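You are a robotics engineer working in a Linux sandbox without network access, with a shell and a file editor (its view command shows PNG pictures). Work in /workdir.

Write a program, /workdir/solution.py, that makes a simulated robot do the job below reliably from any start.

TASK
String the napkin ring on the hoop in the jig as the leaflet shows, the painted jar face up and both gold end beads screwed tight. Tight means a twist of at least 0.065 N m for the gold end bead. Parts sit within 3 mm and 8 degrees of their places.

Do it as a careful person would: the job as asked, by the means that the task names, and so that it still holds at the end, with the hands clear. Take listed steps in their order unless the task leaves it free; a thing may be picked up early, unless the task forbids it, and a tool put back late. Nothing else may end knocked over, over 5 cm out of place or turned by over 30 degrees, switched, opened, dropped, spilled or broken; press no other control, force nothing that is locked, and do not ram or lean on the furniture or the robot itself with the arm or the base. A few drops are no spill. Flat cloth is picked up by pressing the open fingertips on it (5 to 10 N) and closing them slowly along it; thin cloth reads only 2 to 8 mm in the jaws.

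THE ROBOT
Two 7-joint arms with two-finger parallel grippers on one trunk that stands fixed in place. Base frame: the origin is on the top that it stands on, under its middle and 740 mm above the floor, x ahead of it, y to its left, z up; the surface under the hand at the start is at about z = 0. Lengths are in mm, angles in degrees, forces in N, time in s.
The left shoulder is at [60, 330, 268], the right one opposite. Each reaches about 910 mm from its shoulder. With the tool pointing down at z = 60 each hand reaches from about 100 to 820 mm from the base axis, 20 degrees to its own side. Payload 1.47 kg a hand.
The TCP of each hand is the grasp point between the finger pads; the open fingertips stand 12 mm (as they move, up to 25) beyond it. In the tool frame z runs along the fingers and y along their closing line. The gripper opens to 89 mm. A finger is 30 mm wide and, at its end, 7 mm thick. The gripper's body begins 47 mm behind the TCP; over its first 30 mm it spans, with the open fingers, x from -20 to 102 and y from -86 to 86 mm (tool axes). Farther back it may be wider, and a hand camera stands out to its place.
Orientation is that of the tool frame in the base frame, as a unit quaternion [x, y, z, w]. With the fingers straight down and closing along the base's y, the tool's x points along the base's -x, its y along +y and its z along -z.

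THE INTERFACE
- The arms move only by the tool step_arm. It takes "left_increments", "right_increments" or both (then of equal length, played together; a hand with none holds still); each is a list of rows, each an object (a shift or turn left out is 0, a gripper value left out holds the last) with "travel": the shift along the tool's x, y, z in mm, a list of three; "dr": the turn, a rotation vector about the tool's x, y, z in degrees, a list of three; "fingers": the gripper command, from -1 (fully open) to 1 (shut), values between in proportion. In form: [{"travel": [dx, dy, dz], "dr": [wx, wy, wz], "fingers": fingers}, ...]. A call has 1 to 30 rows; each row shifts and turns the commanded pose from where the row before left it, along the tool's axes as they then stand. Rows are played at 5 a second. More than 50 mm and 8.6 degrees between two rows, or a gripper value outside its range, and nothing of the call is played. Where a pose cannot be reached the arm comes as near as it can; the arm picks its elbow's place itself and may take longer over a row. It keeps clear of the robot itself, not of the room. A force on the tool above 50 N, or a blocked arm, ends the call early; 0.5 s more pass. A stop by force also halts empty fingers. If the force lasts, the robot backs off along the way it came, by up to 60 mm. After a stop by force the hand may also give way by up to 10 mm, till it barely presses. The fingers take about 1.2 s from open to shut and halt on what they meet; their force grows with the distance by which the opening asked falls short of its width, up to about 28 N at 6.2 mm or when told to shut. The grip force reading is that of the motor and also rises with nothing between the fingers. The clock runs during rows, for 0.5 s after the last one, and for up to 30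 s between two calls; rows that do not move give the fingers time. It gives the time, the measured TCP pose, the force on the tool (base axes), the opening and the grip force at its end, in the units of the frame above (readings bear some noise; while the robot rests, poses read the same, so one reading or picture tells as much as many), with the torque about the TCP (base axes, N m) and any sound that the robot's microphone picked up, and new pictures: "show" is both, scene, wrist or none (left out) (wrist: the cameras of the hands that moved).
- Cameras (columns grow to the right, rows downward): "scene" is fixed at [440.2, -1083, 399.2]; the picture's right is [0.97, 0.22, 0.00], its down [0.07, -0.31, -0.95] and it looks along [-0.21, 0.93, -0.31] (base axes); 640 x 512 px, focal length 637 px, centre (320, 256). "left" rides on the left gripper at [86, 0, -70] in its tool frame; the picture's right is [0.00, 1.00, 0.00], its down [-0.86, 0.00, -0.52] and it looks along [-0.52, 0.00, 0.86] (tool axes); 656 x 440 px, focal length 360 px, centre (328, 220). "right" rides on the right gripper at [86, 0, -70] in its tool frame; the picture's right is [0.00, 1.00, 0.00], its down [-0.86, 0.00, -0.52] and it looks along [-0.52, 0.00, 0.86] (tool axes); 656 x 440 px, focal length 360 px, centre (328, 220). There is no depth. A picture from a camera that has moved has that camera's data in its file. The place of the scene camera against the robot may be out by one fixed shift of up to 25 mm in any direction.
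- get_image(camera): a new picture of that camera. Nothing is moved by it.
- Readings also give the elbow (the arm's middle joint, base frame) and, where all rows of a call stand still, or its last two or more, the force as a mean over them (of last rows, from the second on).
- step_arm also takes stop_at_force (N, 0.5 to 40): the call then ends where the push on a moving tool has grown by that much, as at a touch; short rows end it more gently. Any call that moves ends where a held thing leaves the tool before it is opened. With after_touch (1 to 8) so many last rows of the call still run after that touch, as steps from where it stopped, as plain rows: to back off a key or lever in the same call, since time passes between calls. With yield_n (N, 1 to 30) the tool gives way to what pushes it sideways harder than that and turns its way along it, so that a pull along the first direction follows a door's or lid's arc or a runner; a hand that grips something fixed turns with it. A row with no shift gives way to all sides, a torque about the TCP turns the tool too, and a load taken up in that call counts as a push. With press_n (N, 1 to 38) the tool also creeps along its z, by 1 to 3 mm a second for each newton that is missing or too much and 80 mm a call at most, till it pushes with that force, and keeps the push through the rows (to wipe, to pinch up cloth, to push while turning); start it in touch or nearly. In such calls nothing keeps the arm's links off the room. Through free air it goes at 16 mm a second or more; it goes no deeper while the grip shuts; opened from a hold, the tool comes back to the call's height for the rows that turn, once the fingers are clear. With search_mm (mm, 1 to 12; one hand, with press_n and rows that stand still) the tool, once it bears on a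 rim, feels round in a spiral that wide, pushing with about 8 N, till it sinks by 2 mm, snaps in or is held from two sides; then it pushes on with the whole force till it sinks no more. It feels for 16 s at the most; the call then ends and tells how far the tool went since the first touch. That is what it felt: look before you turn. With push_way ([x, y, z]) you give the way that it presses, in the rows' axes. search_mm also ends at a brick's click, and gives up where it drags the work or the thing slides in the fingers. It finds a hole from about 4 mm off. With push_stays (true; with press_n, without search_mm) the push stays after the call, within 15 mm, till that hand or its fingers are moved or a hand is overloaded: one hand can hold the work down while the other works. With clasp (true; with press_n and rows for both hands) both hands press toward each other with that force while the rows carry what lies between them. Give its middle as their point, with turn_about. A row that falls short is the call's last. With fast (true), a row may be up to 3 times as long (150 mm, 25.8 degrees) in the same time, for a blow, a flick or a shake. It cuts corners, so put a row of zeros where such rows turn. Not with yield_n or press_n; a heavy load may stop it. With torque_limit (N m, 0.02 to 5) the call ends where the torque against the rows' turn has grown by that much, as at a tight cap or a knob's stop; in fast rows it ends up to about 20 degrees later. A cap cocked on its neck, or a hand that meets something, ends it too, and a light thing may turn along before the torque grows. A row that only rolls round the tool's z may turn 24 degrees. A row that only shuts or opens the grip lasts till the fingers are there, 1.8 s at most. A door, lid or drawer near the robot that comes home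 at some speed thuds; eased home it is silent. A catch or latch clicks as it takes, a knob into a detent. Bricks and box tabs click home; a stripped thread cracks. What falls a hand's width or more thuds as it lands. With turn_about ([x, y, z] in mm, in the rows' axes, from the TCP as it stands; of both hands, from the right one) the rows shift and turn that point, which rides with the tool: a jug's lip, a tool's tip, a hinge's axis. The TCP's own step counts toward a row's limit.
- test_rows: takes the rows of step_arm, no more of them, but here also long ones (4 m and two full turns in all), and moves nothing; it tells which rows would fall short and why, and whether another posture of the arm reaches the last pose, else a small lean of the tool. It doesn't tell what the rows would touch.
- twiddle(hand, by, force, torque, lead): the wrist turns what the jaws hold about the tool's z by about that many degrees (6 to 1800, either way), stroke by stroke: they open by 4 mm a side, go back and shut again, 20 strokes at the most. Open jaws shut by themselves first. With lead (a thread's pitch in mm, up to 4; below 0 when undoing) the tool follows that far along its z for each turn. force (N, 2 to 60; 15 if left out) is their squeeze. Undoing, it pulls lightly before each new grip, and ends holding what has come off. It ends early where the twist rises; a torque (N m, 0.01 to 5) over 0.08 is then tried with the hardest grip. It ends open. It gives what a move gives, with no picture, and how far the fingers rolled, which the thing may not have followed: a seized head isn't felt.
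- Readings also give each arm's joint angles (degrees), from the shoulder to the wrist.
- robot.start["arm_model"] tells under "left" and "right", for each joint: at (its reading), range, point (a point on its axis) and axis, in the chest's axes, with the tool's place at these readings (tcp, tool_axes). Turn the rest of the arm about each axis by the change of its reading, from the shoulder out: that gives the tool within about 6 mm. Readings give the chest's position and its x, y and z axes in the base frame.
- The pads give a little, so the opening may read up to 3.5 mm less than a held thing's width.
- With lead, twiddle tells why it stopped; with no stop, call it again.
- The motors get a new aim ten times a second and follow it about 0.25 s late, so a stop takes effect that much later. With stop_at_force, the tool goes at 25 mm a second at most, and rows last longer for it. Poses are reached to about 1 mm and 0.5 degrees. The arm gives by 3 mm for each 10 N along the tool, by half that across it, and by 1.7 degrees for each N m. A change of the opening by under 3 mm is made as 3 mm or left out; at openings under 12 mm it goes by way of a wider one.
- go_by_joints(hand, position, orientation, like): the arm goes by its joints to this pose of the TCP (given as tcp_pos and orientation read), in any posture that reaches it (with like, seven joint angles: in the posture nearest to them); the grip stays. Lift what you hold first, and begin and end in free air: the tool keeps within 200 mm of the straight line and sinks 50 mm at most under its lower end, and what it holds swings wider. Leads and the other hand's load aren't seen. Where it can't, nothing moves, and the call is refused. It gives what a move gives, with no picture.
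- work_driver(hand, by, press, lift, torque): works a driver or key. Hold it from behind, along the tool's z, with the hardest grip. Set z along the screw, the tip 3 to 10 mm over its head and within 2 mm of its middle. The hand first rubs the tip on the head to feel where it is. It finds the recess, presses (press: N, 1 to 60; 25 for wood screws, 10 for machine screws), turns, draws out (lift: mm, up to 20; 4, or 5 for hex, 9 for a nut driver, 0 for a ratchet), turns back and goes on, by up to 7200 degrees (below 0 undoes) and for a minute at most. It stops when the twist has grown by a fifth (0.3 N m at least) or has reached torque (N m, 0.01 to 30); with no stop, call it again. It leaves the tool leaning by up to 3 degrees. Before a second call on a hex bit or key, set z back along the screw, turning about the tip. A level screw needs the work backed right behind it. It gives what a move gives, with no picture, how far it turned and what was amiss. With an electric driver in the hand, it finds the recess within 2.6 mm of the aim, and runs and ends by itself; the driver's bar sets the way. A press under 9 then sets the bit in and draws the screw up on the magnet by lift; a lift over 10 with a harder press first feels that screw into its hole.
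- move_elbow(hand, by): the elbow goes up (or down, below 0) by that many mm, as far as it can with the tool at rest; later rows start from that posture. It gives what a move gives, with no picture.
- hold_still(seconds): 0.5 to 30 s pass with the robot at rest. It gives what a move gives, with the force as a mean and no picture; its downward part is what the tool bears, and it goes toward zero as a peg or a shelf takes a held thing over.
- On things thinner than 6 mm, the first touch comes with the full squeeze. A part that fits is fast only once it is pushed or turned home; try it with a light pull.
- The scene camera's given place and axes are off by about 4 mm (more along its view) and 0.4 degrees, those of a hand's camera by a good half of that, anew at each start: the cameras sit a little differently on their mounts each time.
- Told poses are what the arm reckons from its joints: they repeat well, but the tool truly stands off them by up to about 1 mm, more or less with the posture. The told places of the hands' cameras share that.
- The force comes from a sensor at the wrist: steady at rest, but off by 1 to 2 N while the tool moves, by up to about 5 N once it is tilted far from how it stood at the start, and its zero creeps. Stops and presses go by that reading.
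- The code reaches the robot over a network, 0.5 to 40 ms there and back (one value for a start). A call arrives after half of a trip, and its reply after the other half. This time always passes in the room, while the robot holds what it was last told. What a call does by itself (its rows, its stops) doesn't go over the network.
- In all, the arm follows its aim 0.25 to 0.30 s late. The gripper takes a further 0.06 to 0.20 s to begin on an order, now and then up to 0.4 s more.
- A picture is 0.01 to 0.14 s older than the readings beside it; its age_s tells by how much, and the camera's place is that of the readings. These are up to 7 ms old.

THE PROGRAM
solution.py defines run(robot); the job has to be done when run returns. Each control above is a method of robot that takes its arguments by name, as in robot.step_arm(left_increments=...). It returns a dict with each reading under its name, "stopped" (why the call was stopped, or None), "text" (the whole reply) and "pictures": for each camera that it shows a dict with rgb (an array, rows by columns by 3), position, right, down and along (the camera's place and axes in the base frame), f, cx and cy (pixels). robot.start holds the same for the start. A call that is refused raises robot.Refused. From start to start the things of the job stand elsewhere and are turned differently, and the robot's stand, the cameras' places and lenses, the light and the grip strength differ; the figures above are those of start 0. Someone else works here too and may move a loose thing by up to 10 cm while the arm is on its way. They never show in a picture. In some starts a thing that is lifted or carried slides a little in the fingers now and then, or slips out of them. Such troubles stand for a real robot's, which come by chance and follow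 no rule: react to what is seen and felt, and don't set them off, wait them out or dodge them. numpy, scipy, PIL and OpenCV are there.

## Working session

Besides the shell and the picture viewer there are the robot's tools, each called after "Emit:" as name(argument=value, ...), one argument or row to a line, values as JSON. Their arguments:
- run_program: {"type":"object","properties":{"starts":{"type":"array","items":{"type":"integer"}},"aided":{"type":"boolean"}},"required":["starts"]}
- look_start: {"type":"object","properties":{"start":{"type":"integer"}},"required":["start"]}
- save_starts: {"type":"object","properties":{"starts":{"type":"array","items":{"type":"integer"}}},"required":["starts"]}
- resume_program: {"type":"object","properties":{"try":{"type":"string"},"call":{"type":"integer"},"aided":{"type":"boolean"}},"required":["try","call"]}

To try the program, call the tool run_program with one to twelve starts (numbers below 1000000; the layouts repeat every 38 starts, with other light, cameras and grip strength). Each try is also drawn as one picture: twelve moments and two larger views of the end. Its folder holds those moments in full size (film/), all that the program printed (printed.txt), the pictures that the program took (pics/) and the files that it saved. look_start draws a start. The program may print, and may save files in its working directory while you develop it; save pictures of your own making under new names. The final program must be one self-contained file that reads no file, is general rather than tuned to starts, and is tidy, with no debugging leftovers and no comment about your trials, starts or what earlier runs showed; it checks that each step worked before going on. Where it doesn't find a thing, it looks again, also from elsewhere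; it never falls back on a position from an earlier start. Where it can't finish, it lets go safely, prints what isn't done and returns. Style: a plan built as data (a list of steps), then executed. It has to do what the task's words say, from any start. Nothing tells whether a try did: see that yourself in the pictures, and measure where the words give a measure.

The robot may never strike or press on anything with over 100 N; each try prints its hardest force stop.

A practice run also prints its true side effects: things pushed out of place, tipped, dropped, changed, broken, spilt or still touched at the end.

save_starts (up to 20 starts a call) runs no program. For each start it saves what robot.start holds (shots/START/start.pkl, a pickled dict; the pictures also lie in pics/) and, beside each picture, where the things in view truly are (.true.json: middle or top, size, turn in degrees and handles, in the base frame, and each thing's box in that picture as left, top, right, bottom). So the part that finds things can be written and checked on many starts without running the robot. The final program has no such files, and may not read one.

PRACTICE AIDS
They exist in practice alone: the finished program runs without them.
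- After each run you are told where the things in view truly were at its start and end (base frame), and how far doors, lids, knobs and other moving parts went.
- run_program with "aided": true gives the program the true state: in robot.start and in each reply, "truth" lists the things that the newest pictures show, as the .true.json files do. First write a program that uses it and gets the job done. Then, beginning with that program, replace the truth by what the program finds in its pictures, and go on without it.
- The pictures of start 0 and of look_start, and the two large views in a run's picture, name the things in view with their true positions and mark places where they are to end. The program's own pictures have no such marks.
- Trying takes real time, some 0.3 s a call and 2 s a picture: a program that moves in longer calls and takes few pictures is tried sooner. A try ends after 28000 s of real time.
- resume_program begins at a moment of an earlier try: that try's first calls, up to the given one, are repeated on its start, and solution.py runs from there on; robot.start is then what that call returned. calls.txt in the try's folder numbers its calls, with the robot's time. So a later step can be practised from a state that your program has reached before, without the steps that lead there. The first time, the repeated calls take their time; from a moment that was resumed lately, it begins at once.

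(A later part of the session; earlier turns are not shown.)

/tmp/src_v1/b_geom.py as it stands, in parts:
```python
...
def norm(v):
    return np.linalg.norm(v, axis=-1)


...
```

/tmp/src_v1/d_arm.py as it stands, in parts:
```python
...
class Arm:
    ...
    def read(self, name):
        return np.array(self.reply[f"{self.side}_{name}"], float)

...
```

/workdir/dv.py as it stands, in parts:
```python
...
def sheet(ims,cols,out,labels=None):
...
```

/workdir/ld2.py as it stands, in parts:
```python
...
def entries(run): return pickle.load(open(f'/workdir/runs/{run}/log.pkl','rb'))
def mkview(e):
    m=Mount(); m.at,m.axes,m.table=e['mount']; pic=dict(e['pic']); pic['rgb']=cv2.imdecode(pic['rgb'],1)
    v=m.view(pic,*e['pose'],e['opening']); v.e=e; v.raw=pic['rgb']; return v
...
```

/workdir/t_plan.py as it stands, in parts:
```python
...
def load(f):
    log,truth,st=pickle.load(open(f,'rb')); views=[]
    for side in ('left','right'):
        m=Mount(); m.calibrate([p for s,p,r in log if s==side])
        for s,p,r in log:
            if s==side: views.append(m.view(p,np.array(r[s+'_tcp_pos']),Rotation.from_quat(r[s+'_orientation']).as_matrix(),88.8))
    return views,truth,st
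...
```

```bash
cd /workdir; cat src/z_dev.py sm.sh ld2.py t_plan.py tab.py; ls runs | tail -20; nproc
```

```text
import pickle, time, traceback, functools
np.set_printoptions(suppress=True,linewidth=220,precision=2)
LOG=[]; TAG=['']; TRUTH=[[]]; OUT=open('dev.txt','w'); DEPTH=[0]; NOW=[0]; CALLS=[0]
def say(*a): print('%5.0f #%d'%(NOW[0],CALLS[0]),' '*DEPTH[0],*a,file=OUT,flush=True)
def brief(x):
    if isinstance(x,Part): return f"{x.kind}{x.at.round(1)}"+('' if x.hole is None else f" tilt {tilt(x.kind,x.hole):.0f} az {heading(x.hole):.0f}")+(f" yaw {x.yaw:.1f}" if x.yaw else '')
    if isinstance(x,Hold): return f"Hold({brief(x.part)} {x.arm.side} {brief(x.R)} at{x.at.round(1)} then {x.lean} {'direct' if x.direct else 'RESTAGE'})"
    if isinstance(x,Arm): return x.side
    if isinstance(x,View): return f"v{x.n}"
    if isinstance(x,np.ndarray) and x.shape==(3,3): return f"y{heading(np.cross(x[:,1],UP)):.0f}/l{np.degrees(np.arctan2(x[2,0],-x[2,2])):.0f}"
    if isinstance(x,np.ndarray): return str(x) if x.size<8 else '..'
    if isinstance(x,(list,tuple)): return '('+' '.join(map(brief,x))+')' if len(x)<9 else '..'
    if isinstance(x,(float,np.floating)): return '%.2f'%x
    if isinstance(x,Bench): return ''
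    return str(x)
def _picture(self):
    r=self.robot.get_image(camera=self.side); pic=r['pictures'][self.side]
    small=dict(pic); small['rgb']=cv2.imencode('.png',pic['rgb'])[1]
    LOG.append(dict(tag=TAG[0],side=self.side,pic=small,pose=self.pose(),opening=self.opening(),truth=r.get('truth'),mount=self.mount,t=self.reply['t']))
    TRUTH[0]=r.get('truth') or []
    return pic
Arm.picture=_picture
_look=Arm.look
def look(self):
    v=_look(self); v.n=len(LOG)-1; return v
Arm.look=look
def near_truth(p,k=1):
    T=sorted(TRUTH[0],key=lambda t:norm(np.subtract(t['centre'],p)))[:k]
    return ' TRUE '+'; '.join(f"{t['name'][:9]} {[int(c) for c in t['centre']]} y{t['yaw']:.0f} t{t['tilt']}" for t in T) if T else ''
def trace(owner,name,enter=False,extra=None,quiet=False):
    f=owner[name] if isinstance(owner,dict) else getattr(owner,name)
    @functools.wraps(f)
    def g(*a,**k):
        if HUSH[0]: return f(*a,**k)
        args=' '.join(map(brief,a))
        if enter: say('>',name,args); old=TAG[0]; TAG[0]=name+' '+args
        DEPTH[0]+=enter; HUSH[0]+=quiet
        try: r=f(*a,**k)
        except Trouble as e:
            say('!!',name,e); raise
        finally:
            DEPTH[0]-=enter; HUSH[0]-=quiet
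            if enter: TAG[0]=old
        if not enter or r is not None or extra: say('<' if enter else '=',name,'' if enter or quiet else args,'->',brief(r) if name!='surface' else '',extra(r,*a) if extra else '')
        return r
    if isinstance(owner,dict): owner[name]=g
    else: setattr(owner,name,g)
HUSH=[0]; G=globals()
def state(r,arm,*a): return f"p{arm.pose()[0]} F{arm.read('wrist_force')} Mz{arm.read('moment')[2]:.3f} w{arm.opening()} {arm.reply['stopped'] or ''}"
for n in ('spot_ball','fit_ball','spot_post'): trace(G,n)
trace(G,'fit_medallion',extra=lambda r,*a:near_truth(r[0][:3]))
trace(G,'find_hole',quiet=True,extra=lambda r,s,k:f"tilt {tilt(k,r[0]):.0f}")
_surface=surface
def surface(*a):
    HUSH[0]+=1
    try: return _surface(*a)
    finally: HUSH[0]-=1
trace(Arm,'feel',extra=state); trace(Arm,'swing',extra=lambda r,arm,*a:brief(arm.pose()[1])+' '+state(r,arm))
trace(Job,'survey',True,extra=lambda r,j:' | '.join(brief(p) for p in j.parts)+f" jig {j.jig}")
trace(Job,'inspect',True,extra=lambda r,j,b:brief(b)+near_truth(b.at))
trace(Job,'inspect_medallion',True)
trace(Job,'take',True,extra=lambda r,j,h:state(r,h.arm)+f" at{h.at}")
trace(Job,'find_post',True,extra=lambda r,*a:near_truth(r,0))
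trace(Job,'threaded',True,extra=lambda r,j,k,p:near_truth(np.r_[j.tips[p][:2],SEAT[k]])+near_truth(j.jig.at+46*UP))
for n in ('put_down','set_out','thread','mount','on_hoop','tighten','lower','get_ready'): trace(Job,n,True)
for s in PLAN:
    s.action=getattr(Job,s.action.__name__); s.check=s.check and getattr(Job,s.check.__name__)
class Spy:
    def __init__(s,r): s.r=r
    def __getattr__(s,n):
        f=getattr(s.r,n)
        if n in('start','Refused'): return f
        def g(**k):
            CALLS[0]+=1; r=f(**k); NOW[0]=r.get('t',NOW[0])
            odd=[l for l in r['text'].split('\n') if any(w in l.lower() for w in('sound','heard','thud','crack','short','leaves','left the','click'))]
            if odd or (r.get('stopped') and not k.get('stop_at_force') and not k.get('torque_limit')): say('   ##',n,r.get('stopped'),odd)
            return r
        return g
_run=run
def run(robot):
    t0=time.time()
    try: _run(Spy(robot))
    except Exception: say(traceback.format_exc()); raise
    finally:
        say('END cpu %.0f real %.0f pics %d'%(time.process_time(),time.time()-t0,len(LOG)))
        for e in LOG: m=e['mount']; e['mount']=(m.at,m.axes,m.table)
        pickle.dump(LOG,open('log.pkl','wb'))
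#!/bin/bash
# condensed log
grep -v "fit_ball\|> set_out\|> find_post\|> lower\|> take\|> inspect" runs/$1/dev.txt | sed 's/: the force on the tool.*//; s/ (12 12 12)//; s/  */ /g' | cut -c1-${2:-190}
import pickle,glob,os,sys,warnings
exec(''.join(open('/workdir/src/'+f).read() for f in ('a_head.py','b_geom.py','c1_view.py','c2_find.py','c3_close.py','d_arm.py','e_bench.py','f_hands.py','g_job.py')))
import dv
np.set_printoptions(suppress=True,linewidth=200,precision=2)
def entries(run): return pickle.load(open(f'/workdir/runs/{run}/log.pkl','rb'))
def mkview(e):
    m=Mount(); m.at,m.axes,m.table=e['mount']; pic=dict(e['pic']); pic['rgb']=cv2.imdecode(pic['rgb'],1)
    v=m.view(pic,*e['pose'],e['opening']); v.e=e; v.raw=pic['rgb']; return v
def groups(run,pred=lambda tag:tag!='survey'):
    G={}
    for e in entries(run):
        if pred(e['tag']): G.setdefault(e['tag'],[]).append(e)
    return G
def face(v,c,half=13,n=130):
    a=(np.arange(n)-(n-1)/2)/n*2*half
    P=c+grid(a,a)[:,::-1].reshape(n,n,2)@v.facing(c)
    return np.uint8(np.clip(np.nan_to_num(cv2.remap(np.float32(v.raw),np.float32(v.project(P)-0.5),None,cv2.INTER_CUBIC)),0,255))
def true_hole(t): return -UP if not t['tilt'] else None
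exec(open("ld2.py").read())
import time
class Fake:
    def __init__(s,st): s.start=st
def load(f):
    log,truth,st=pickle.load(open(f,'rb')); views=[]
    for side in ('left','right'):
        m=Mount(); m.calibrate([p for s,p,r in log if s==side])
        for s,p,r in log:
            if s==side: views.append(m.view(p,np.array(r[s+'_tcp_pos']),Rotation.from_quat(r[s+'_orientation']).as_matrix(),88.8))
    return views,truth,st
def ax(R): return None if R is None else f"y{heading(np.cross(R[:,1],UP)):.0f}/l{np.degrees(np.arctan2(R[2,0],-R[2,2])):.0f}"
ims=[]
for f in sorted(glob.glob('runs/010_*/log.pkl'))[int(sys.argv[1]):int(sys.argv[2])]:
    views,truth,st=load(f); j=Job(Fake(st))
    for arm in j.arms:
        arm.rest_posture=arm.posture(arm.kinematics.shoulder*[1,1,0]+[220,arm.sign*250,350],tool_axes(-arm.sign*150))[0]; arm.parked=True
    j.read_overview(views); t0=time.time()
    m=[p for p in j.parts if p.kind=='medallion']; tm=[t for t in truth if 'jar' in t['name']][0]
    print(f[9:17],'jig',j.jig.at[:2],j.jig.yaw,'med',[(p.at-tm['centre'],wrap(p.yaw-tm['yaw'],180)) for p in m])
    print('   posts',[(a.side,k,[ax(j.post_axes(a,k,p)) for p in (0,1)]) for a in j.arms for k in('blue','gold')],'%.1fs'%(time.time()-t0))
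    arms=[a for a in j.arms if j.post_axes(a,'gold',0) is not None]
    seen=set()
    for t in truth:
        k=t['name'].split()[0]; c=np.array(t['centre'],float)
        if k not in('blue','white','gold') or tuple(c) in seen: continue
        seen.add(tuple(c)); b=Part(k,c,turn('z',t['yaw'])@turn('y',t['tilt'])@-UP); j.note(b); t0=time.time()
        try: h=j.bead_hold(b,arms); print('  ',k,c,t['tilt'],h.arm.side,ax(h.R),h.at,h.lean,h.direct,'eff %.1f'%j.hold_effort(h),'%.1fs'%(time.time()-t0))
        except Trouble as e: print('  ',k,c,'!!!',e)
    ch=Chart(views,3.0); im=np.uint8(np.clip(np.nan_to_num(np.exp(ch.tones(0)[...,0]))*130,0,255)); im=np.dstack([im]*3)
    for g in j.ground: cv2.circle(im,tuple(((g[:2]-AREA[0])/3).astype(int)[::-1].tolist()),1,(0,200,0),-1)
    for a,col in zip(j.arms,((255,0,0),(0,0,255))):
        for g,c in j.free_spots(a): cv2.circle(im,tuple(((g[:2]-AREA[0])/3).astype(int)[::-1].tolist()),3,col,1)
    ims.append(im[::-1,::-1])
dv.sheet(ims,3,f'v/a.png')
import json,pickle,sys
import numpy as np
for s in map(int,sys.argv[1:]):
    d=pickle.load(open(f'shots/{s}/start.pkl','rb'))
    T={}
    for c in ['scene','left','right']:
        for t in json.load(open(f'shots/{s}/pics/000_{c}.true.json'))['things']:
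            T[(t['name'],tuple(t['centre']))]=t
    print('==',s,'L',d['left_tcp_pos'],'R',d['right_tcp_pos'],'cam',d['pictures']['scene']['position'])
    print('  '+'; '.join(f"{k[0].replace(' bead','').replace('napkin ring ','')} {int(t['centre'][0])},{int(t['centre'][1])},{int(t['centre'][2])} y{int(t['yaw'])}"+(f" t{t['tilt']}" if t['tilt'] else '') for k,t in sorted(T.items())))
010_start125
010_start128
010_start129
010_start130
010_start132
011_start2
012_start2
013_start2
014_start2
015_start2
016_start2
017_start2
018_start11
018_start14
018_start15
018_start18
019_start2
020_start0
020_start14
020_start2
2
```

View /workdir/start0/pics/000_scene.png

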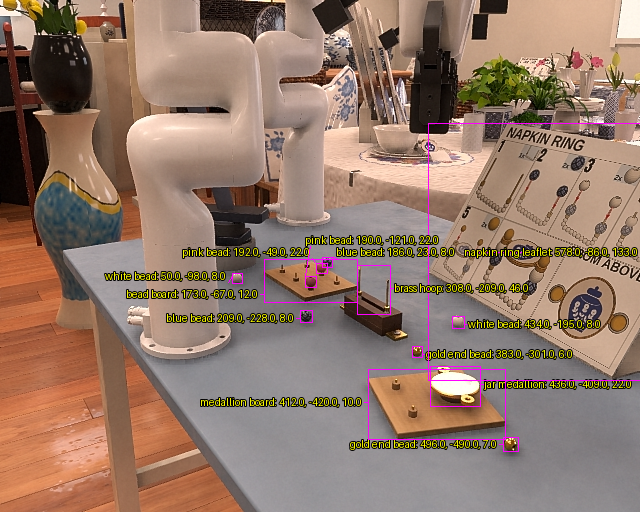

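```bash
cd /workdir; ls runs/020_start0 runs/020_start0/film; ./sm.sh 020_start0 170 | head -150
```

```text
runs/020_start0:
calls.txt
dev.txt
film
film.png
log.pkl
pics
printed.txt
solution.py

runs/020_start0/film:
00_0s.png
01_54s.png
02_77s.png
03_122s.png
04_177s.png
05_227s.png
06_315s.png
07_392s.png
08_546s.png
09_749s.png
10_832s.png
11_962s.png
 0 #0 > get_ready 
 8 #3 > survey 
 30 #28 < survey -> None medallion[ 435. -408. 24.] yaw 114.0 | blue[184. 22. 7.] | blue[ 206. -228. 7.] | blue[ 214. -214. 22.] | blue[544. 146. 7.] | blue[580. 100. 7.]
 46 #30 = spot_ball (v12) gold [ 382. -302. 7.] -> ([ 383.8 -301.6 7.5] 1.77) 
 49 #32 = spot_ball (v12 v13) gold [ 382. -302. 7.] -> ([ 383.3 -301.4 7. ] 1.75) 
 49 #32 = find_hole -> ([-0.56 -0.6 -0.58] 0.36) tilt 55
 55 #35 = find_hole -> ([-0.56 -0.6 -0.58] 0.36) tilt 55
 61 #38 = find_hole -> ([-0.56 -0.6 -0.58] 0.36) tilt 55
 62 #40 = find_hole -> ([-0.56 -0.6 -0.58] 0.36) tilt 55
 66 #42 = find_hole -> ([-0.56 -0.6 -0.58] 0.36) tilt 55
 69 #44 = find_hole -> ([-0.31 -0.74 -0.59] 0.40) tilt 54
 75 #48 = find_hole -> ([-0.31 -0.74 -0.59] 0.40) tilt 54
 75 #48 < inspect -> True gold[ 383.4 -301.6 5.4] tilt 0 az -180 TRUE gold end [383, -301, 6] y-138 t0
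 81 #51 = spot_ball (v20) gold [ 496. -490. 7.] -> ([ 496.4 -491.7 7.5] 1.74) 
 86 #54 = spot_ball (v20 v21) gold [ 496. -490. 7.] -> ([ 496.6 -491.3 7.7] 1.67) 
 86 #54 = find_hole -> ([ 0.68 -0.73 0.04] 1.93) tilt 92
 91 #57 = find_hole -> ([ 0.68 -0.73 0.04] 1.93) tilt 92
 91 #57 < inspect -> True gold[ 496.8 -491.6 6.4] tilt 92 az -47 TRUE gold end [496, -490, 7] y-141 t90
 100 #61 = spot_ball (v23) gold [ 496.79 -491.57 6.4 ] (6 6 0) -> ([ 497.49 -492.27 6.4 ] 1.71) 
 106 #63 = feel right [ 488.29 -482.17 27.11] -> True p[ 488.1 -482.6 27.1] F[0.2 0.1 0.4] Mz-0.010 w25.2 stopped in row 12 (right hand)
 111 #66 < take -> None p[ 485.7 -480. 85.1] F[0.1 0.1 0. ] Mz-0.010 w12.9 at[-11.22 0. 22.87]
 111 #66 > put_down 
 122 #70 = feel right [ 561.17 -567.29 17.36] -> True p[ 561.1 -567.4 24.5] F[ 0.1 0.1 -0.4] Mz0.040 w12.9 stopped in row 14 (right hand)
 132 #76 = spot_ball (v24) gold [ 570. -552. 5.4] -> ([ 569.7 -552.3 11.5] 1.82) 
 138 #79 = spot_ball (v24 v25) gold [ 570. -552. 5.4] -> ([ 568.7 -554. 7.4] 1.77) 
 138 #79 = find_hole -> ([ 0.33 -0.1 0.94] 0.31) tilt 159
 142 #82 = find_hole -> ([-0.85 0.24 -0.48] 0.31) tilt 62
 148 #85 = find_hole -> ([-0.85 0.24 -0.48] 0.31) tilt 62
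 151 #88 = find_hole -> ([ 0.23 -0.76 -0.61] 0.35) tilt 52
 154 #90 = find_hole -> ([-0.85 0.13 -0.5 ] 0.37) tilt 60
 159 #93 = find_hole -> ([-0.85 0.13 -0.5 ] 0.37) tilt 60
 161 #95 = find_hole -> ([-0.85 0.13 -0.5 ] 0.37) tilt 60
 161 #95 < inspect -> True gold[ 568.5 -554.5 5.4] tilt 0 az -180 yaw 60.0 TRUE gold end [569, -553, 6] y173 t0
 161 #95 < set_out -> (Hold(gold[ 383.4 -301.6 5.4] tilt 0 az -180 right y-180/l0 at[ 0. 0. 21.7] then 0.0 direct) Hold(gold[ 568.5 -554.5 5.4] tilt 0 az -180 yaw 60.0 ri
 161 #95 > thread blue 0
 168 #99 = spot_ball (v32) blue [184. 22. 7.] -> ([185.3 23. 5.6] 1.54) 
 172 #102 = spot_ball (v32 v33) blue [184. 22. 7.] -> ([186.6 23.4 9.3] 1.57) 
 172 #102 = find_hole -> ([ 0.02 0.06 -1. ] 1.64) tilt 4
 172 #102 < inspect -> True blue[186.6 23.5 8. ] tilt 0 az -180 TRUE blue bead [186, 23, 8] y86 t0
 172 #102 < set_out -> (Hold(blue[186.6 23.5 8. ] tilt 0 az -180 right y-135/l0 at[ 0. 0. 19.1] then 0.0 direct)) 
 177 #105 = spot_ball (v34) blue [186.56 23.48 8. ] (6 6 0) -> ([185.56 22.48 8. ] 1.45) 
 182 #107 = feel right [185.16 21.87 27.15] -> False p[184.8 22.1 28.1] F[-0.1 0.1 0.1] Mz-0.020 w30.3 
 186 #109 < take -> None p[184.7 22.2 85.6] F[-0.2 0.1 -0.1] Mz-0.020 w17.0 at[ 0.16 0. 20.1 ]
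 191 #114 = spot_post (v35 v36) [ 333.49 -235.01 81. ] 64 -> ([ 332.94 -233.11 81. ] 0.53) 
 191 #114 < find_post -> [ 332.94 -233.11 81. ] 
 192 #116 = spot_ball (v37) blue [ 0.16 0. 20.1 ] (8 0 0) -> ([ 1.46 0. 20.1 ] 1.09) 
 207 #119 = feel right [ 332.18 -232.8 62.9 ] -> True p[ 331.7 -233.1 65.8] F[0.1 0.4 0.8] Mz-0.010 w17.0 stopped in row 30 (right hand)
 210 #121 > threaded blue 0
 219 #127 = spot_ball (v38 v39) blue [ 332.94 -233.11 45.8 ] (4 4 6) -> ([ 334.04 -233.61 46.2 ] 2.20) 
 219 #127 < threaded -> True TRUE blue bead [334, -233, 46] y20 t0 TRUE brass hoo [308, -209, 46] y-45 t0
 219 #127 > thread blue 1
 227 #130 = spot_ball (v40) blue [ 206. -228. 7.] -> ([ 206.7 -226.7 12.3] 1.27) 
 235 #134 = spot_ball (v40 v41) blue [ 206. -228. 7.] -> ([ 209.7 -227. 9. ] 1.20) 
 235 #134 = find_hole -> ([-0.05 0.04 1. ] 1.51) tilt 4
 235 #134 < inspect -> True blue[ 209.5 -227.6 8. ] tilt 0 az -180 TRUE blue bead [209, -228, 8] y-172 t0
 235 #134 < set_out -> (Hold(blue[ 209.5 -227.6 8. ] tilt 0 az -180 left y-30/l0 at[ 0. 0. 19.1] then 0.0 direct)) 
 240 #136 !! take no clear way for the arm
 240 #136 !! thread no clear way for the arm
 240 #136 > threaded blue 1
 254 #143 = spot_ball (v42 v43) blue [ 284.51 -184.99 45.8 ] (4 4 6) -> ([ 287.41 -187.69 39.8 ] 0.46) 
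 254 #143 < threaded -> False TRUE brass hoo [308, -209, 46] y-45 t0 TRUE brass hoo [308, -209, 46] y-45 t0
 254 #143 > thread blue 1
 254 #143 < set_out -> (Hold(blue[ 209.5 -227.6 8. ] tilt 0 az -180 left y-30/l0 at[ 0. 0. 19.1] then 0.0 direct)) 
 260 #147 = spot_ball (v44) blue [ 209.46 -227.61 8. ] (6 6 0) -> ([ 209.76 -228.31 8. ] 1.38) 
 265 #149 = feel left [ 209.69 -228.17 27.14] -> False p[ 210. -228. 26.8] F[-0.7 0.7 -0.2] Mz0.000 w30.0 
 269 #151 < take -> None p[ 209.2 -228.3 85.1] F[-0.7 0.8 -0.2] Mz0.000 w17.0 at[ 0.13 -0. 18.8 ]
 269 #152 !! find_post the arm can't go there (it found no way there; nothing moved)
 269 #152 !! thread the arm can't go there (it found no way there; nothing moved)
 269 #152 > put_down 
 276 #155 = feel left [264.13 114. 19.8 ] -> True p[264.1 113.8 26.5] F[-0.6 1. 0.6] Mz0.010 w17.0 stopped in row 14 (left hand)
 280 #157 > threaded blue 1
 291 #164 = spot_ball (v45 v46) blue [ 284.51 -184.99 45.8 ] (4 4 6) -> ([ 287.21 -186.89 45.1 ] 0.42) 
 291 #164 < threaded -> False TRUE brass hoo [308, -209, 46] y-45 t0 TRUE brass hoo [308, -209, 46] y-45 t0
 291 #164 > thread blue 1
 295 #167 = spot_ball (v47) blue [264. 114. 8.] -> ([263. 113.7 8.4] 1.41) 
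 299 #170 = spot_ball (v47 v48) blue [264. 114. 8.] -> ([263. 113.4 9. ] 1.56) 
 299 #170 = find_hole -> ([ 0.02 0.06 -1. ] 1.97) tilt 4
 299 #170 < inspect -> True blue[263.5 113.7 8. ] tilt 0 az -180 yaw 180.0 TRUE blue bead [263, 114, 8] y-143 t0
 299 #170 < set_out -> (Hold(blue[263.5 113.7 8. ] tilt 0 az -180 yaw 180.0 left y-180/l0 at[ 0. 0. 19.1] then 0.0 direct)) 
 306 #174 = spot_ball (v49) blue [263.52 113.67 8. ] (6 6 0) -> ([262.52 113.67 8. ] 1.48) 
 311 #176 = feel left [262.45 113.8 27.14] -> False p[262.5 113.8 27.2] F[-0.3 0.8 0.1] Mz0.000 w30.7 
 315 #178 < take -> None p[262.4 113.9 85. ] F[-0.6 1.5 -0.3] Mz-0.010 w17.0 at[ 0.05 -0. 19.1 ]
 319 #183 = spot_post (v50 v51) [ 284.51 -184.99 81. ] 64 -> ([ 282.26 -184.34 81. ] 0.75) 
 319 #183 < find_post -> [ 282.26 -184.34 81. ] 
 320 #185 = spot_ball (v52) blue [ 0.05 -0. 19.1 ] (8 0 0) -> ([ 0.05 0. 19.1 ] 0.90) 
 336 #189 = feel left [ 282.15 -184.28 61.9 ] -> True p[ 282.4 -184.6 65.3] F[-0.5 0.7 1.1] Mz0.000 w17.0 stopped in row 3 (left hand)
 339 #191 > threaded blue 1
 350 #198 = spot_ball (v53 v54) blue [ 282.26 -184.34 45.8 ] (4 4 6) -> ([ 282.76 -184.84 46.8 ] 2.30) 
 350 #198 < threaded -> True TRUE blue bead [284, -185, 46] y177 t0 TRUE brass hoo [308, -209, 46] y-45 t0
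 350 #198 > thread white 0
 353 #201 = spot_ball (v55) white [ 432. -196. 7.] -> ([ 442.7 -195.3 -1.7] 1.99) 
 360 #205 = spot_ball (v55 v56) white [ 432. -196. 7.] -> ([ 434. -195.3 8.4] 1.64) 
 360 #205 = find_hole -> ([ 0.11 -0.09 -0.99] 1.81) tilt 8
 360 #205 < inspect -> True white[ 434. -195.4 8. ] tilt 0 az -180 TRUE white bea [434, -195, 8] y57 t0
 360 #205 < set_out -> (Hold(white[ 434. -195.4 8. ] tilt 0 az -180 right y-90/l0 at[ 0. 0. 19.1] then 0.0 direct)) 
 367 #208 = spot_ball (v57) white [ 434.02 -195.41 8. ] (6 6 0) -> ([ 434.32 -196.71 8. ] 1.86) 
 372 #210 = feel right [ 434.36 -196.52 27.15] -> False p[ 434.3 -196.4 26.7] F[-0.1 0.2 0.2] Mz0.000 w30.7 
 376 #212 < take -> None p[ 434.3 -196.1 85. ] F[ 0.3 -0.1 -0.3] Mz-0.010 w17.0 at[-0.12 0. 18.69]
 383 #217 = spot_post (v58 v59) [ 332.94 -233.11 81. ] 64 -> ([ 333.19 -233.01 81. ] 0.64) 
 383 #217 < find_post -> [ 333.19 -233.01 81. ] 
 384 #219 = spot_ball (v60) white [-0.12 0. 18.69] (8 0 0) -> ([-0.12 0. 18.69] 0.82) 
 394 #222 = feel right [ 333.19 -233.01 77.99] -> True p[ 333.9 -233.3 81.5] F[ 0. -0.1 0.4] Mz-0.010 w16.6 stopped in row 10 (right hand)
 398 #224 > threaded white 0
 405 #229 = spot_ball (v61 v62) white [ 333.19 -233.01 62.3 ] (4 4 6) -> ([ 333.19 -233.01 63.9 ] 1.49) 
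 405 #229 < threaded -> True TRUE white bea [333, -233, 63] y-152 t0 TRUE brass hoo [308, -209, 46] y-45 t0
 405 #229 > thread white 1
 413 #232 = spot_ball (v63) white [ 50. -98. 15.] -> ([ 51. -95.6 14.5] 2.02) 
 424 #238 = spot_ball (v63 v64) white [ 50. -98. 15.] -> ([ 50.7 -98.4 8. ] 1.91) 
 424 #238 = find_hole -> ([-0. -0.17 -0.99] 2.40) tilt 10
 424 #238 < inspect -> True white[ 50.8 -98.3 8. ] tilt 0 az -180 TRUE white bea [50, -98, 8] y110 t0
 424 #238 < set_out -> (Hold(white[ 50.8 -98.3 8. ] tilt 0 az -180 left y60/l0 at[ 0. 0. 19.1] then 0.0 direct)) 
 439 #244 = spot_ball (v65) white [ 50.84 -98.33 8. ] (6 6 0) -> ([ 49.54 -97.63 8. ] 1.93) 
 444 #246 = feel left [ 49.8 -97.67 27.15] -> False p[ 50.3 -97.6 27.3] F[-0.7 0.2 0.8] Mz-0.010 w30.0 
 448 #248 < take -> None p[ 49.8 -97.1 84.9] F[-0.4 0.4 0.3] Mz-0.020 w17.0 at[ 0.26 0. 19.19]
 455 #255 = spot_post (v66 v67) [ 282.26 -184.34 81. ] 64 -> ([ 282.51 -184.24 81. ] 0.57) 
 455 #255 < find_post -> [ 282.51 -184.24 81. ] 
 456 #257 = spot_ball (v68) white [ 0.26 0. 19.19] (8 0 0) -> ([ 0.26 0. 19.19] 0.85) 
 467 #260 = feel left [ 282.86 -184.23 78.5 ] -> True p[ 283.2 -184.4 81.5] F[-0.9 0.2 0.9] Mz-0.010 w17.0 stopped in row 13 (left hand)
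 470 #262 > threaded white 1
 479 #268 = spot_ball (v69 v70) white [ 282.51 -184.24 62.3 ] (4 4 6) -> ([ 282.01 -183.74 63.3 ] 1.51) 
 479 #268 < threaded -> True TRUE white bea [283, -184, 63] y50 t4 TRUE brass hoo [308, -209, 46] y-45 t0
 479 #268 > mount 
 493 #275 = fit_medallion (v71 v72) [ 438. -409.5 13. 0. 0. 114. ] (3 3 4 5 5 8) .. -> ([ 436.85 -409.02 24.69 0.73 -0.27 114.88] 0.66) TRUE jar medal [436, -409, 22] y-6
 493 #275 < inspect_medallion -> True 
 500 #279 = fit_medallion (v73) [ 436.85 -409.02 24.69 0. 0. 114.88] (2 2 0.50 2 2 3) (0) -> ([ 436.62 -409.04 24.76 -0.74 -0.12 114.76] 0.82) TRUE jar medal [436, -409, 
 505 #281 = feel right [ 436.62 -409.04 39.14] -> False p[ 436.5 -409.2 39.1] F[ 0.4 -0.3 -0.2] Mz0.000 w74.0 
 509 #283 < take -> None p[ 436.3 -408.9 97.4] F[ 0.2 -0.3 0.2] Mz0.000 w57.7 at[-0.13 -0. 14.64]
 513 #288 = spot_post (v74 v75) [ 333.19 -233.01 81. ] 72 -> ([ 332.89 -233.41 81. ] 0.57) 
 513 #288 < find_post -> [ 332.89 -233.41 81. ] 
 517 #292 = spot_post (v76 v77) [ 282.51 -184.24 81. ] 72 -> ([ 283.21 -183.89 81. ] 0.54) 
 517 #292 < find_post -> [ 283.21 -183.89 81. ] 
 518 #294 = fit_medallion (v78) [ 308.56 -208.65 124.66 0. 0. -45.65] (3 3 3 1 6 4) .. -> ([ 308.51 -208.67 124.97 -0.81 0.19 -45.62] 0.71) TRUE jar medal [309, -209, 122
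 519 #295 = swing right y135/l0 -> False y135/l-0 p[ 308.5 -208.7 139.1] F[-0.3 -0.1 -0.3] Mz-0.010 w57.7 
 526 #297 = feel right [ 308.21 -208.64 85.73] -> True p[ 309. -208.1 90.1] F[ 0. -0.2 0.8] Mz-0.010 w57.7 stopped in row 21 (right hand)
 528 #299 > on_hoop 
 538 #304 = fit_medallion (v79 v80) [ 308.05 -208.65 74.4 0. 0. 135.09] (2 2 2 4 2 2) .. -> ([ 309.05 -208.28 75.76 3.37 -0.52 135.2 ] 0.76) TRUE jar medal [309, -208, 73
 538 #304 < on_hoop -> True 
 538 #304 > thread gold 0
 538 #304 < set_out -> (Hold(gold[ 568.5 -554.5 5.4] tilt 0 az -180 yaw 60.0 right y-180/l0 at[ 0. 0. 21.7] then 0.0 direct)) 
 543 #307 = spot_ball (v81) gold [ 568.46 -554.52 5.4 ] (6 6 0) -> ([ 567.46 -553.92 5.4 ] 1.79) 
 549 #309 = feel right [ 567.59 -554.07 27.1 ] -> False p[ 567.7 -553.6 27.1] F[ 0.1 -0.2 -0.2] Mz-0.010 w24.8 
 553 #311 < take -> None p[ 567.5 -553.7 84.9] F[-0.3 -0.3 -0.4] Mz-0.010 w14.1 at[-0.11 0. 21.6 ]
 557 #316 = fit_medallion (v82 v83) [ 308.05 -208.65 74.4 0. 0. 135.09] (2 2 2 4 2 2) .. -> ([ 309.2 -208.37 76.63 0.8 -0.24 135.08] 0.72) TRUE jar medal [309, -208, 73] 
 557 #316 < find_post -> [ 333.98 -233.08 81. ] 
 559 #318 = spot_ball (v84) gold [-0.11 0. 21.6 ] (8 0 0) -> ([-0.11 0. 21.6 ] 0.81) 
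 563 #320 = feel right [ 334.2 -233.06 100.7 ] -> True p[ 334.7 -233.7 107.2] F[ 0.1 -0.2 0.8] Mz-0.020 w14.1 stopped in row 10 (right hand)
 568 #323 = feel right [ 332.9 -233.06 100.7 ] -> True p[ 333.3 -233.6 103. ] F[-0.3 -0.4 0.3] Mz-0.010 w13.7 stopped in row 13 (right hand)
 572 #324 = swing right y60/l0 -> False y60/l-0 p[ 332.7 -234. 102.7] F[ 0. -0.2 -0.3] Mz-0.010 w13.7 
 575 #326 > threaded gold 0
 584 #331 = spot_ball (v85 v86) gold [ 333.98 -233.08 82.1 ] (4 4 6) -> ([ 332.38 -233.08 84.1 ] 1.32) 
```

```bash
cd /workdir; ./sm.sh 020_start0 170 | tail -n +151 | grep -v "swing right.*False" | head -70; echo; ./sm.sh 020_start14 170 | grep -A200 "> mount" | grep -v "swing .*False" | cut -c1-150| head -50
```

```text
 584 #331 < threaded -> True TRUE gold end [332, -233, 83] y52 t0 TRUE brass hoo [308, -208, 46] y-45 t0
 584 #331 > tighten 0
 592 #337 = fit_medallion (v87 v88) [ 308.59 -208.49 74.4 0. 0. 135.9 ] (2 2 2 4 2 2) .. -> ([ 309.2 -208.11 76.92 2.22 -0.68 135.33] 0.66) TRUE jar medal [308, -208, 73]
 592 #337 = spot_ball (v87 v88) gold [ 334.09 -232.72 83.5 ] (3 3 3) -> ([ 333.49 -233.32 84.4 ] 1.34) 
 597 #339 = feel right [ 332.87 -233.16 103.61] -> False p[ 333.5 -232.2 104. ] F[-0.1 -0.4 0. ] Mz-0.010 w24.8 
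 686 #369 = swing right y60/l0 -> True y65/l0 p[ 333.2 -233.1 103.8] F[-0.2 -0.2 -0.1] Mz-0.010 w12.9 stopped in row 30 (right hand): the torque grew by the amount asked;
 691 #373 = swing right y60/l0 -> True y178/l0 p[ 333.1 -232.8 103.7] F[ 0.1 -0.4 -0.2] Mz-0.070 w14.1 stopped in row 2 (right hand): the torque grew by the amount asked;
 694 #375 < tighten -> True 
 694 #375 > thread gold 1
 694 #375 < set_out -> (Hold(gold[ 383.4 -301.6 5.4] tilt 0 az -180 right y-180/l0 at[ 0. 0. 21.7] then 0.0 direct)) 
 697 #378 = spot_ball (v89) gold [ 383.38 -301.65 5.4 ] (6 6 0) -> ([ 382.68 -301.65 5.4 ] 1.78) 
 703 #380 = feel right [ 382.84 -301.73 27.1 ] -> False p[ 382.4 -301.7 27.3] F[-0.2 -0.2 -0.2] Mz-0.010 w24.8 
 706 #382 < take -> None p[ 382.9 -301.3 85.3] F[ 0. 0.2 -0.2] Mz-0.010 w14.1 at[ 0.44 0. 21.9 ]
 713 #388 = fit_medallion (v90 v91) [ 308.59 -208.49 74.4 0. 0. 135.9 ] (2 2 2 4 2 2) .. -> ([ 308.5 -207.54 75.46 0.56 0.26 135.48] 0.75) TRUE jar medal [308, -208, 73] 
 713 #388 < find_post -> [ 283.54 -183. 81. ] 
 714 #390 = spot_ball (v92) gold [ 0.44 0. 21.9 ] (8 0 0) -> ([ 0.44 0. 21.9 ] 0.96) 
 719 #392 = feel right [ 283.12 -183.16 101. ] -> True p[ 283.1 -183.4 103.9] F[ 0.1 -0.5 0.2] Mz-0.010 w14.1 stopped in row 12 (right hand)
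 726 #395 > threaded gold 1
 735 #400 = spot_ball (v93 v94) gold [ 283.54 -183. 82.1 ] (4 4 6) -> ([ 284.84 -186.2 79.5 ] 1.04) 
 735 #400 < threaded -> False TRUE gold end [283, -184, 83] y121 t0 TRUE brass hoo [308, -209, 46] y-45 t0
 735 #400 > thread gold 1
 741 #403 = spot_ball (v95) gold [ 188. -146. 7.] -> ([ 189.3 -147.3 9.1] 0.67) 
 747 #406 = spot_ball (v95 v96) gold [ 188. -146. 7.] -> ([ 188.3 -148. 9. ] 0.57) 
 747 #406 < inspect -> False gold[ 188. -146. 7.] TRUE pink bead [190, -121, 22] y-45 t0
 754 #409 = spot_ball (v97) gold [ 386. -290. 22.] -> ([ 380.7 -293.7 23.1] 0.11) 
 754 #409 < inspect -> False gold[ 386. -290. 22.] TRUE blue bead [333, -233, 46] y21 t0
 755 #411 = spot_ball (v98) gold [ 462. -392. 7.] -> ([ 462. -396. 6.3] 0.42) 
 755 #411 < inspect -> False gold[ 462. -392. 7.] TRUE medallion [412, -420, 10] y-65 t0
 755 #411 !! set_out no gold part is to be seen
 755 #411 !! thread no gold part is to be seen
 755 #411 > threaded gold 1
 765 #416 = spot_ball (v99 v100) gold [ 283.54 -183. 82.1 ] (4 4 6) -> ([ 285.94 -184.9 79.4 ] 1.04) 
 765 #416 < threaded -> False TRUE gold end [283, -184, 83] y121 t0 TRUE brass hoo [308, -209, 46] y-45 t0
 765 #416 > thread gold 1
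 765 #416 > survey 
 789 #441 < survey -> None blue[ -6. 272. 7.] | blue[584. 104. 22.] | white[ 834. -426. 7.] | white[ 826. -410. 22.] | white[ 844. -438. 7.] | white[ 434. -338. 22.] | wh
 806 #443 = spot_ball (v113) gold [ 190. -146. 7.] -> ([ 191.3 -150. 6.3] 0.64) 
 810 #446 = spot_ball (v113 v114) gold [ 190. -146. 7.] -> ([ 189. -150. 3.7] 0.76) 
 814 #449 = spot_ball (v113 v114 v115) gold [ 190. -146. 7.] -> ([ 189.6 -150.3 3.4] 0.59) 
 814 #449 < inspect -> False gold[ 190. -146. 7.] TRUE pink bead [182, -125, 22] y-46 t0
 819 #452 = spot_ball (v116) gold [ 262. -152. 15.] -> ([ 266. -158.4 17.5] 0.94) 
 825 #457 = spot_ball (v116 v117) gold [ 262. -152. 15.] -> ([ 265.4 -158.9 1.8] 0.95) 
 830 #460 = spot_ball (v116 v117 v118) gold [ 262. -152. 15.] -> ([ 265.7 -158.3 3.4] 0.95) 
 834 #463 = spot_ball (v116 v117 v118 v119) gold [ 262. -152. 15.] -> ([ 264.4 -158.4 3.3] 0.91) 
 834 #463 < inspect -> False gold[ 262. -152. 15.] TRUE blue bead [283, -185, 46] y177 t0
 836 #465 = spot_ball (v120) gold [226. -84. 15.] -> ([218.7 -88.7 16.4] 0.41) 
 836 #465 < inspect -> False gold[226. -84. 15.] TRUE pink bead [182, -53, 22] y-25 t0
 840 #468 = spot_ball (v121) gold [156. -14. 22.] -> ([150.3 -16.6 18.3] 0.65) 
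 843 #470 = spot_ball (v121 v122) gold [156. -14. 22.] -> ([150.7 -15. 14.3] 0.54) 
 843 #470 < inspect -> False gold[156. -14. 22.] TRUE pink bead [182, -53, 22] y-25 t0
 843 #470 !! set_out no gold part is to be seen
 843 #470 !! thread no gold part is to be seen
 843 #470 > threaded gold 1
 850 #475 = spot_ball (v123 v124) gold [ 283.54 -183. 82.1 ] (4 4 6) -> ([ 282.24 -184.1 82.8 ] 1.41) 
 850 #475 < threaded -> True TRUE gold end [283, -184, 83] y121 t0 TRUE brass hoo [308, -209, 46] y-45 t0
 850 #475 > tighten 1
 855 #481 = fit_medallion (v125 v126) [ 308.76 -208.04 74.4 0. 0. 135.2 ] (2 2 2 4 2 2) .. -> ([ 307.34 -208.07 75.22 0.63 0.14 134.42] 0.73) TRUE jar medal [308, -208, 7
 855 #481 = spot_ball (v125 v126) gold [ 282.84 -183.07 82.14] (3 3 3) -> ([ 282.24 -183.97 82.74] 1.59) 
 861 #483 = feel left [ 282.07 -183.98 102.24] -> False p[ 282.5 -183.7 101.5] F[-1. 0.4 0.6] Mz-0.030 w24.8 
 869 #485 = swing left y-20/l0 -> False y-20/l-0 p[ 282.6 -183.9 102.6] F[-0.8 0.1 0.8] Mz-0.030 w12.9 
 872 #487 = swing left y100/l0 -> False y100/l-0 p[ 282.5 -183.4 102.4] F[-1. -0.2 1.1] Mz-0.040 w25.2 
 880 #489 = swing left y-20/l0 -> False y-20/l-0 p[ 282.6 -184.1 102.1] F[-0.6 -0.1 0.9] Mz-0.020 w13.7 
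 883 #491 = swing left y100/l0 -> False y100/l-0 p[ 282.1 -183.8 103. ] F[-1.2 -0.7 1.4] Mz-0.020 w24.8 
 891 #493 = swing left y-20/l0 -> False y-20/l-0 p[ 282.1 -183.8 103. ] F[-0.9 0. 0.7] Mz-0.040 w14.1 
 894 #495 = swing left y100/l0 -> False y100/l0 p[ 282.1 -183.4 102.8] F[-0.8 0.2 0.8] Mz-0.030 w24.8 
 902 #497 = swing left y-20/l0 -> False y-20/l-0 p[ 282.5 -183.9 102.7] F[-1. 0.8 1.1] Mz-0.030 w12.9 
 906 #499 = swing left y100/l0 -> False y100/l-0 p[ 282.6 -183.3 102.6] F[-1.1 0.2 1.1] Mz-0.020 w25.2 
 914 #501 = swing left y-20/l0 -> False y-20/l-0 p[ 282.4 -184. 102.3] F[-0.2 0.9 1.3] Mz-0.030 w14.1 
 917 #503 = swing left y100/l0 -> False y100/l-0 p[ 282.2 -183.2 102.3] F[-0.6 0.7 0.2] Mz-0.020 w24.8 
 925 #505 = swing left y-20/l0 -> False y-20/l-0 p[ 282.3 -183.9 102.2] F[-0.5 0.6 1.2] Mz-0.030 w14.1 

 480 #274 > mount 
 488 #279 = fit_medallion (v76 v77) [598.5 -60. 13. 0. 0. 6. ] (3 3 4 5 5 8) .. -> ([595.82 -58.59 24.26 0.18 0.21 6.83] 0.87) TRUE jar medal [595, -5
 488 #279 < inspect_medallion -> True 
 494 #282 = fit_medallion (v78) [595.82 -58.59 24.26 0. 0. 6.83] (2 2 0.50 2 2 3) (0) -> ([595.15 -58.05 23.8 0.44 0.54 6.79] 0.91) TRUE jar medal [59
 500 #284 = feel right [595.15 -58.05 38.18] -> False p[595.5 -57.9 37.9] F[-0.6 0.8 1. ] Mz0.000 w73.9 
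 504 #286 < take -> None p[595.7 -58.3 96.6] F[-0.7 0.8 0.8] Mz-0.010 w57.7 at[-0.47 0. 14.5 ]
 509 #292 = spot_post (v79 v80) [430.66 -79.58 81. ] 72 -> ([430.31 -79.48 81. ] 0.63) 
 509 #292 < find_post -> [430.31 -79.48 81. ] 
 512 #296 = spot_post (v81 v82) [500.49 -79.37 81. ] 72 -> ([500.39 -79.27 81. ] 0.55) 
 512 #296 < find_post -> [500.39 -79.27 81. ] 
 513 #298 = fit_medallion (v83) [465.46 -79.21 124.4 0. 0. 1.03] (3 3 3 1 6 4) .. -> ([467.11 -79.23 126.61 -0. -0.95 0.64] 0.71) TRUE jar medal [466,
 520 #301 = feel right [464.35 -79.33 83.71] -> True p[465.3 -79. 89.2] F[-0.8 0.7 1.7] Mz0.000 w57.7 stopped in row 19 (right hand)
 526 #304 = feel right [463.05 -79.34 83.71] -> True p[464. -79.4 89. ] F[0.8 0.8 1.7] Mz-0.020 w57.7 stopped in row 19 (right hand)
 533 #307 = feel right [465.65 -79.32 83.71] -> True p[465.5 -78.9 88.9] F[-0.5 1. 1.6] Mz0.000 w57.7 stopped in row 20 (right hand)
 537 #309 > on_hoop 
 546 #315 = fit_medallion (v84 v85) [465.35 -79.38 74.4 0. 0. 0.18] (2 2 2 4 2 2) .. -> ([465.36 -79.31 74.93 0.71 0.11 0.32] 0.84) TRUE jar medal [46
 546 #315 < on_hoop -> True 
 546 #315 > thread gold 0
 546 #315 < set_out -> (Hold(gold[ 660.5 -300.9 5.4] tilt 0 az -180 yaw 90.0 right y-180/l0 at[ 0. 0. 21.7] then 0.0 direct)) 
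 552 #318 = spot_ball (v86) gold [ 660.51 -300.91 5.4 ] (6 6 0) -> ([ 659.81 -300.91 5.4 ] 1.81) 
 558 #320 = feel right [ 660.15 -300.86 27.1 ] -> False p[ 660. -300.9 26.8] F[-0.4 0.9 1.1] Mz0.000 w24.9 
 561 #322 < take -> None p[ 660.5 -300.8 85.7] F[-0.4 0.9 0.6] Mz0.000 w12.8 at[ 0.15 -0. 21.3 ]
 566 #328 = fit_medallion (v87 v88) [465.35 -79.38 74.4 0. 0. 0.18] (2 2 2 4 2 2) .. -> ([465.52 -78.97 75.47 -1.12 0.51 0.05] 0.76) TRUE jar medal [4
 566 #328 < find_post -> [430.52 -79. 81. ] 
 568 #330 = spot_ball (v89) gold [ 0.15 -0. 21.3 ] (8 0 0) -> ([ 0.15 0. 21.3 ] 0.59) 
 572 #332 = feel right [430.38 -79.02 100.4 ] -> True p[430.1 -79. 104.3] F[-0.7 0.3 -0.1] Mz-0.010 w12.8 stopped in row 12 (right hand)
 579 #335 > threaded gold 0
 587 #340 = spot_ball (v90 v91) gold [430.52 -79. 82.1 ] (4 4 6) -> ([430.52 -79. 82.8 ] 1.15) 
 587 #340 < threaded -> True TRUE gold end [430, -80, 83] y58 t0 TRUE brass hoo [465, -80, 46] y0 t0
 587 #340 > tighten 0
 593 #346 = fit_medallion (v92 v93) [465.46 -79.13 74.4 0. 0. -0.22] (2 2 2 4 2 2) .. -> ([466.02 -78.33 75.98 -1.06 0.33 -0.63] 0.78) TRUE jar medal 
 593 #346 = spot_ball (v92 v93) gold [431.02 -77.94 83.18] (3 3 3) -> ([430.72 -79.44 82.88] 1.41) 
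 598 #348 = feel right [430.85 -79.5 103.28] -> False p[431.3 -79.5 103.2] F[-0.2 0.9 0.6] Mz-0.010 w25.2 
 686 #378 = swing right y80/l0 -> True y99/l0 p[430.7 -79.6 104. ] F[-0.6 0.5 1.1] Mz-0.030 w12.8 stopped in row 26 (right hand): the torque grew by t
 694 #382 = swing right y80/l0 -> True y177/l0 p[430.2 -79.7 104.2] F[-0.7 0.2 1.3] Mz-0.050 w12.8 stopped in row 7 (right hand): the torque grew by t
 696 #384 < tighten -> True 
 696 #384 > thread gold 1
 696 #384 < set_out -> (Hold(gold[ 516.4 -299.7 5.4] tilt 0 az -180 yaw -150.0 right y-180/l0 at[ 0. 0. 21.7] then 0.0 direct)) 
 699 #386 = spot_ball (v94) gold [ 516.4 -299.7 5.4] (6 6 0) -> ([ 515.8 -299.4 5.4] 1.77) 
 704 #388 = feel right [ 516.12 -299.35 27.1 ] -> False p[ 516.3 -299.4 26.6] F[-0.5 0.6 1.4] Mz-0.010 w25.2 
 708 #390 < take -> None p[ 516.4 -298.9 85. ] F[-0.5 0.5 1. ] Mz-0.010 w12.8 at[-0.28 -0. 21.2 ]
 712 #396 = fit_medallion (v95 v96) [465.46 -79.13 74.4 0. 0. -0.22] (2 2 2 4 2 2) .. -> ([465.54 -79.37 74.85 0.08 0.1 0.33] 0.63) TRUE jar medal [46
 712 #396 < find_post -> [500.54 -79.17 81. ] 
 714 #398 = spot_ball (v97) gold [-0.28 -0. 21.2 ] (8 0 0) -> ([-0.28 0. 21.2 ] 0.53) 
 718 #400 = feel right [500.85 -79.16 100.3 ] -> True p[501.3 -79.1 103.2] F[-0.1 0.6 1.5] Mz-0.010 w12.8 stopped in row 14 (right hand)
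 726 #403 > threaded gold 1
 733 #408 = spot_ball (v98 v99) gold [500.54 -79.17 82.1 ] (4 4 6) -> ([500.54 -79.67 82.5 ] 1.15) 
 733 #408 < threaded -> True TRUE gold end [500, -80, 83] y82 t0 TRUE brass hoo [465, -80, 46] y0 t0
 733 #408 > tighten 1
 739 #414 = fit_medallion (v100 v101) [465.53 -79.08 74.4 0. 0. -0.14] (2 2 2 4 2 2) .. -> ([465.43 -79.21 74.53 0.21 0.38 0.01] 0.49) TRUE jar medal 
```

```bash
cd /workdir; cat > t_moves.py <<'EOF'
import pickle,sys
import numpy as np
for run in sys.argv[1:]:
    L=pickle.load(open(f'runs/{run}/log.pkl','rb')); last={}
    print('==',run)
    for n,e in enumerate(L):
        for t in e['truth'] or []:
            if 'board' in t['name'] or 'jig' in t['name'] or 'leaflet' in t['name'] or 'hoop' in t['name']:
                c=np.array(t['centre'],float); k=t['name']
                if k in last and (np.linalg.norm(c-last[k][0])>1.8 or abs(t['yaw']-last[k][1])>1.5): print('  v',n,'t',e['t'],e['tag'][:40],k,last[k],'->',c,t['yaw'],t['tilt'])
                last[k]=(c,t['yaw'],e['t'])
EOF
python3 t_moves.py 020_start0 020_start2 020_start14; cat runs/020_start0/printed.txt | tail
```

```text
== 020_start0
  v 115 t 814.5 inspect  gold[ 190. -146.    7.] bead board (array([173., -67.,  12.]), -45.0, 810.4) -> [164. -72.  12.] -44.0 0
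== 020_start2
== 020_start14
thread a blue bead on the second post: no clear way for the arm
thread a blue bead on the second post: the arm can't go there (it found no way there; nothing moved)
set a gold end bead on the second post: no gold part is to be seen
set a gold end bead on the second post: no gold part is to be seen
The napkin ring is strung and both end beads are tight.
```

```bash
cd /workdir; sed -n 444,451p runs/020_start0/calls.txt | cut -c1-400; cat > t_a.py <<'EOF'
exec(open("ld2.py").read())
E=entries('020_start0')
for n in (113,114,115): print(n,E[n]['side'],E[n]['pose'][0],E[n]['pose'][1][:,2],E[n]['pose'][1][:,1],E[n]['t'])
dv.sheet([cv2.resize(mkview(E[n]).raw,None,fx=.6,fy=.6) for n in (113,114,115)],3,'v/a.png')
print([ (n,e['tag']) for n,e in enumerate(E) if e['tag'].startswith('survey')])
EOF
python3 t_a.py
```

```text
444 810.4 s get_image
445 812.3 s go_by_joints
446 814.5 s go_by_joints
447 814.5 s get_image
448 816.4 s go_by_joints
449 818.9 s go_by_joints
450 818.9 s get_image
451 821.0 s go_by_joints
113 left [ 184.1 -145.7   58.3] [-0.15  0.   -0.99] [-0.01 -1.    0.  ] 805.8
114 left [ 171.2 -145.5   55. ] [ 0.6 -0.  -0.8] [0. 1. 0.] 810.4
115 left [ 194.2 -152.7   57.3] [-0.2   0.35 -0.91] [-0.86 -0.51 -0.  ] 814.5
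[(0, 'survey '), (1, 'survey '), (2, 'survey '), (3, 'survey '), (4, 'survey '), (5, 'survey '), (6, 'survey '), (7, 'survey '), (8, 'survey '), (9, 'survey '), (10, 'survey '), (11, 'survey '), (101, 'survey '), (102, 'survey '), (103, 'survey '), (104, 'survey '), (105, 'survey '), (106, 'survey '), (107, 'survey '), (108, 'survey '), (109, 'survey '), (110, 'survey '), (111, 'survey '), (112, 'survey ')]
```

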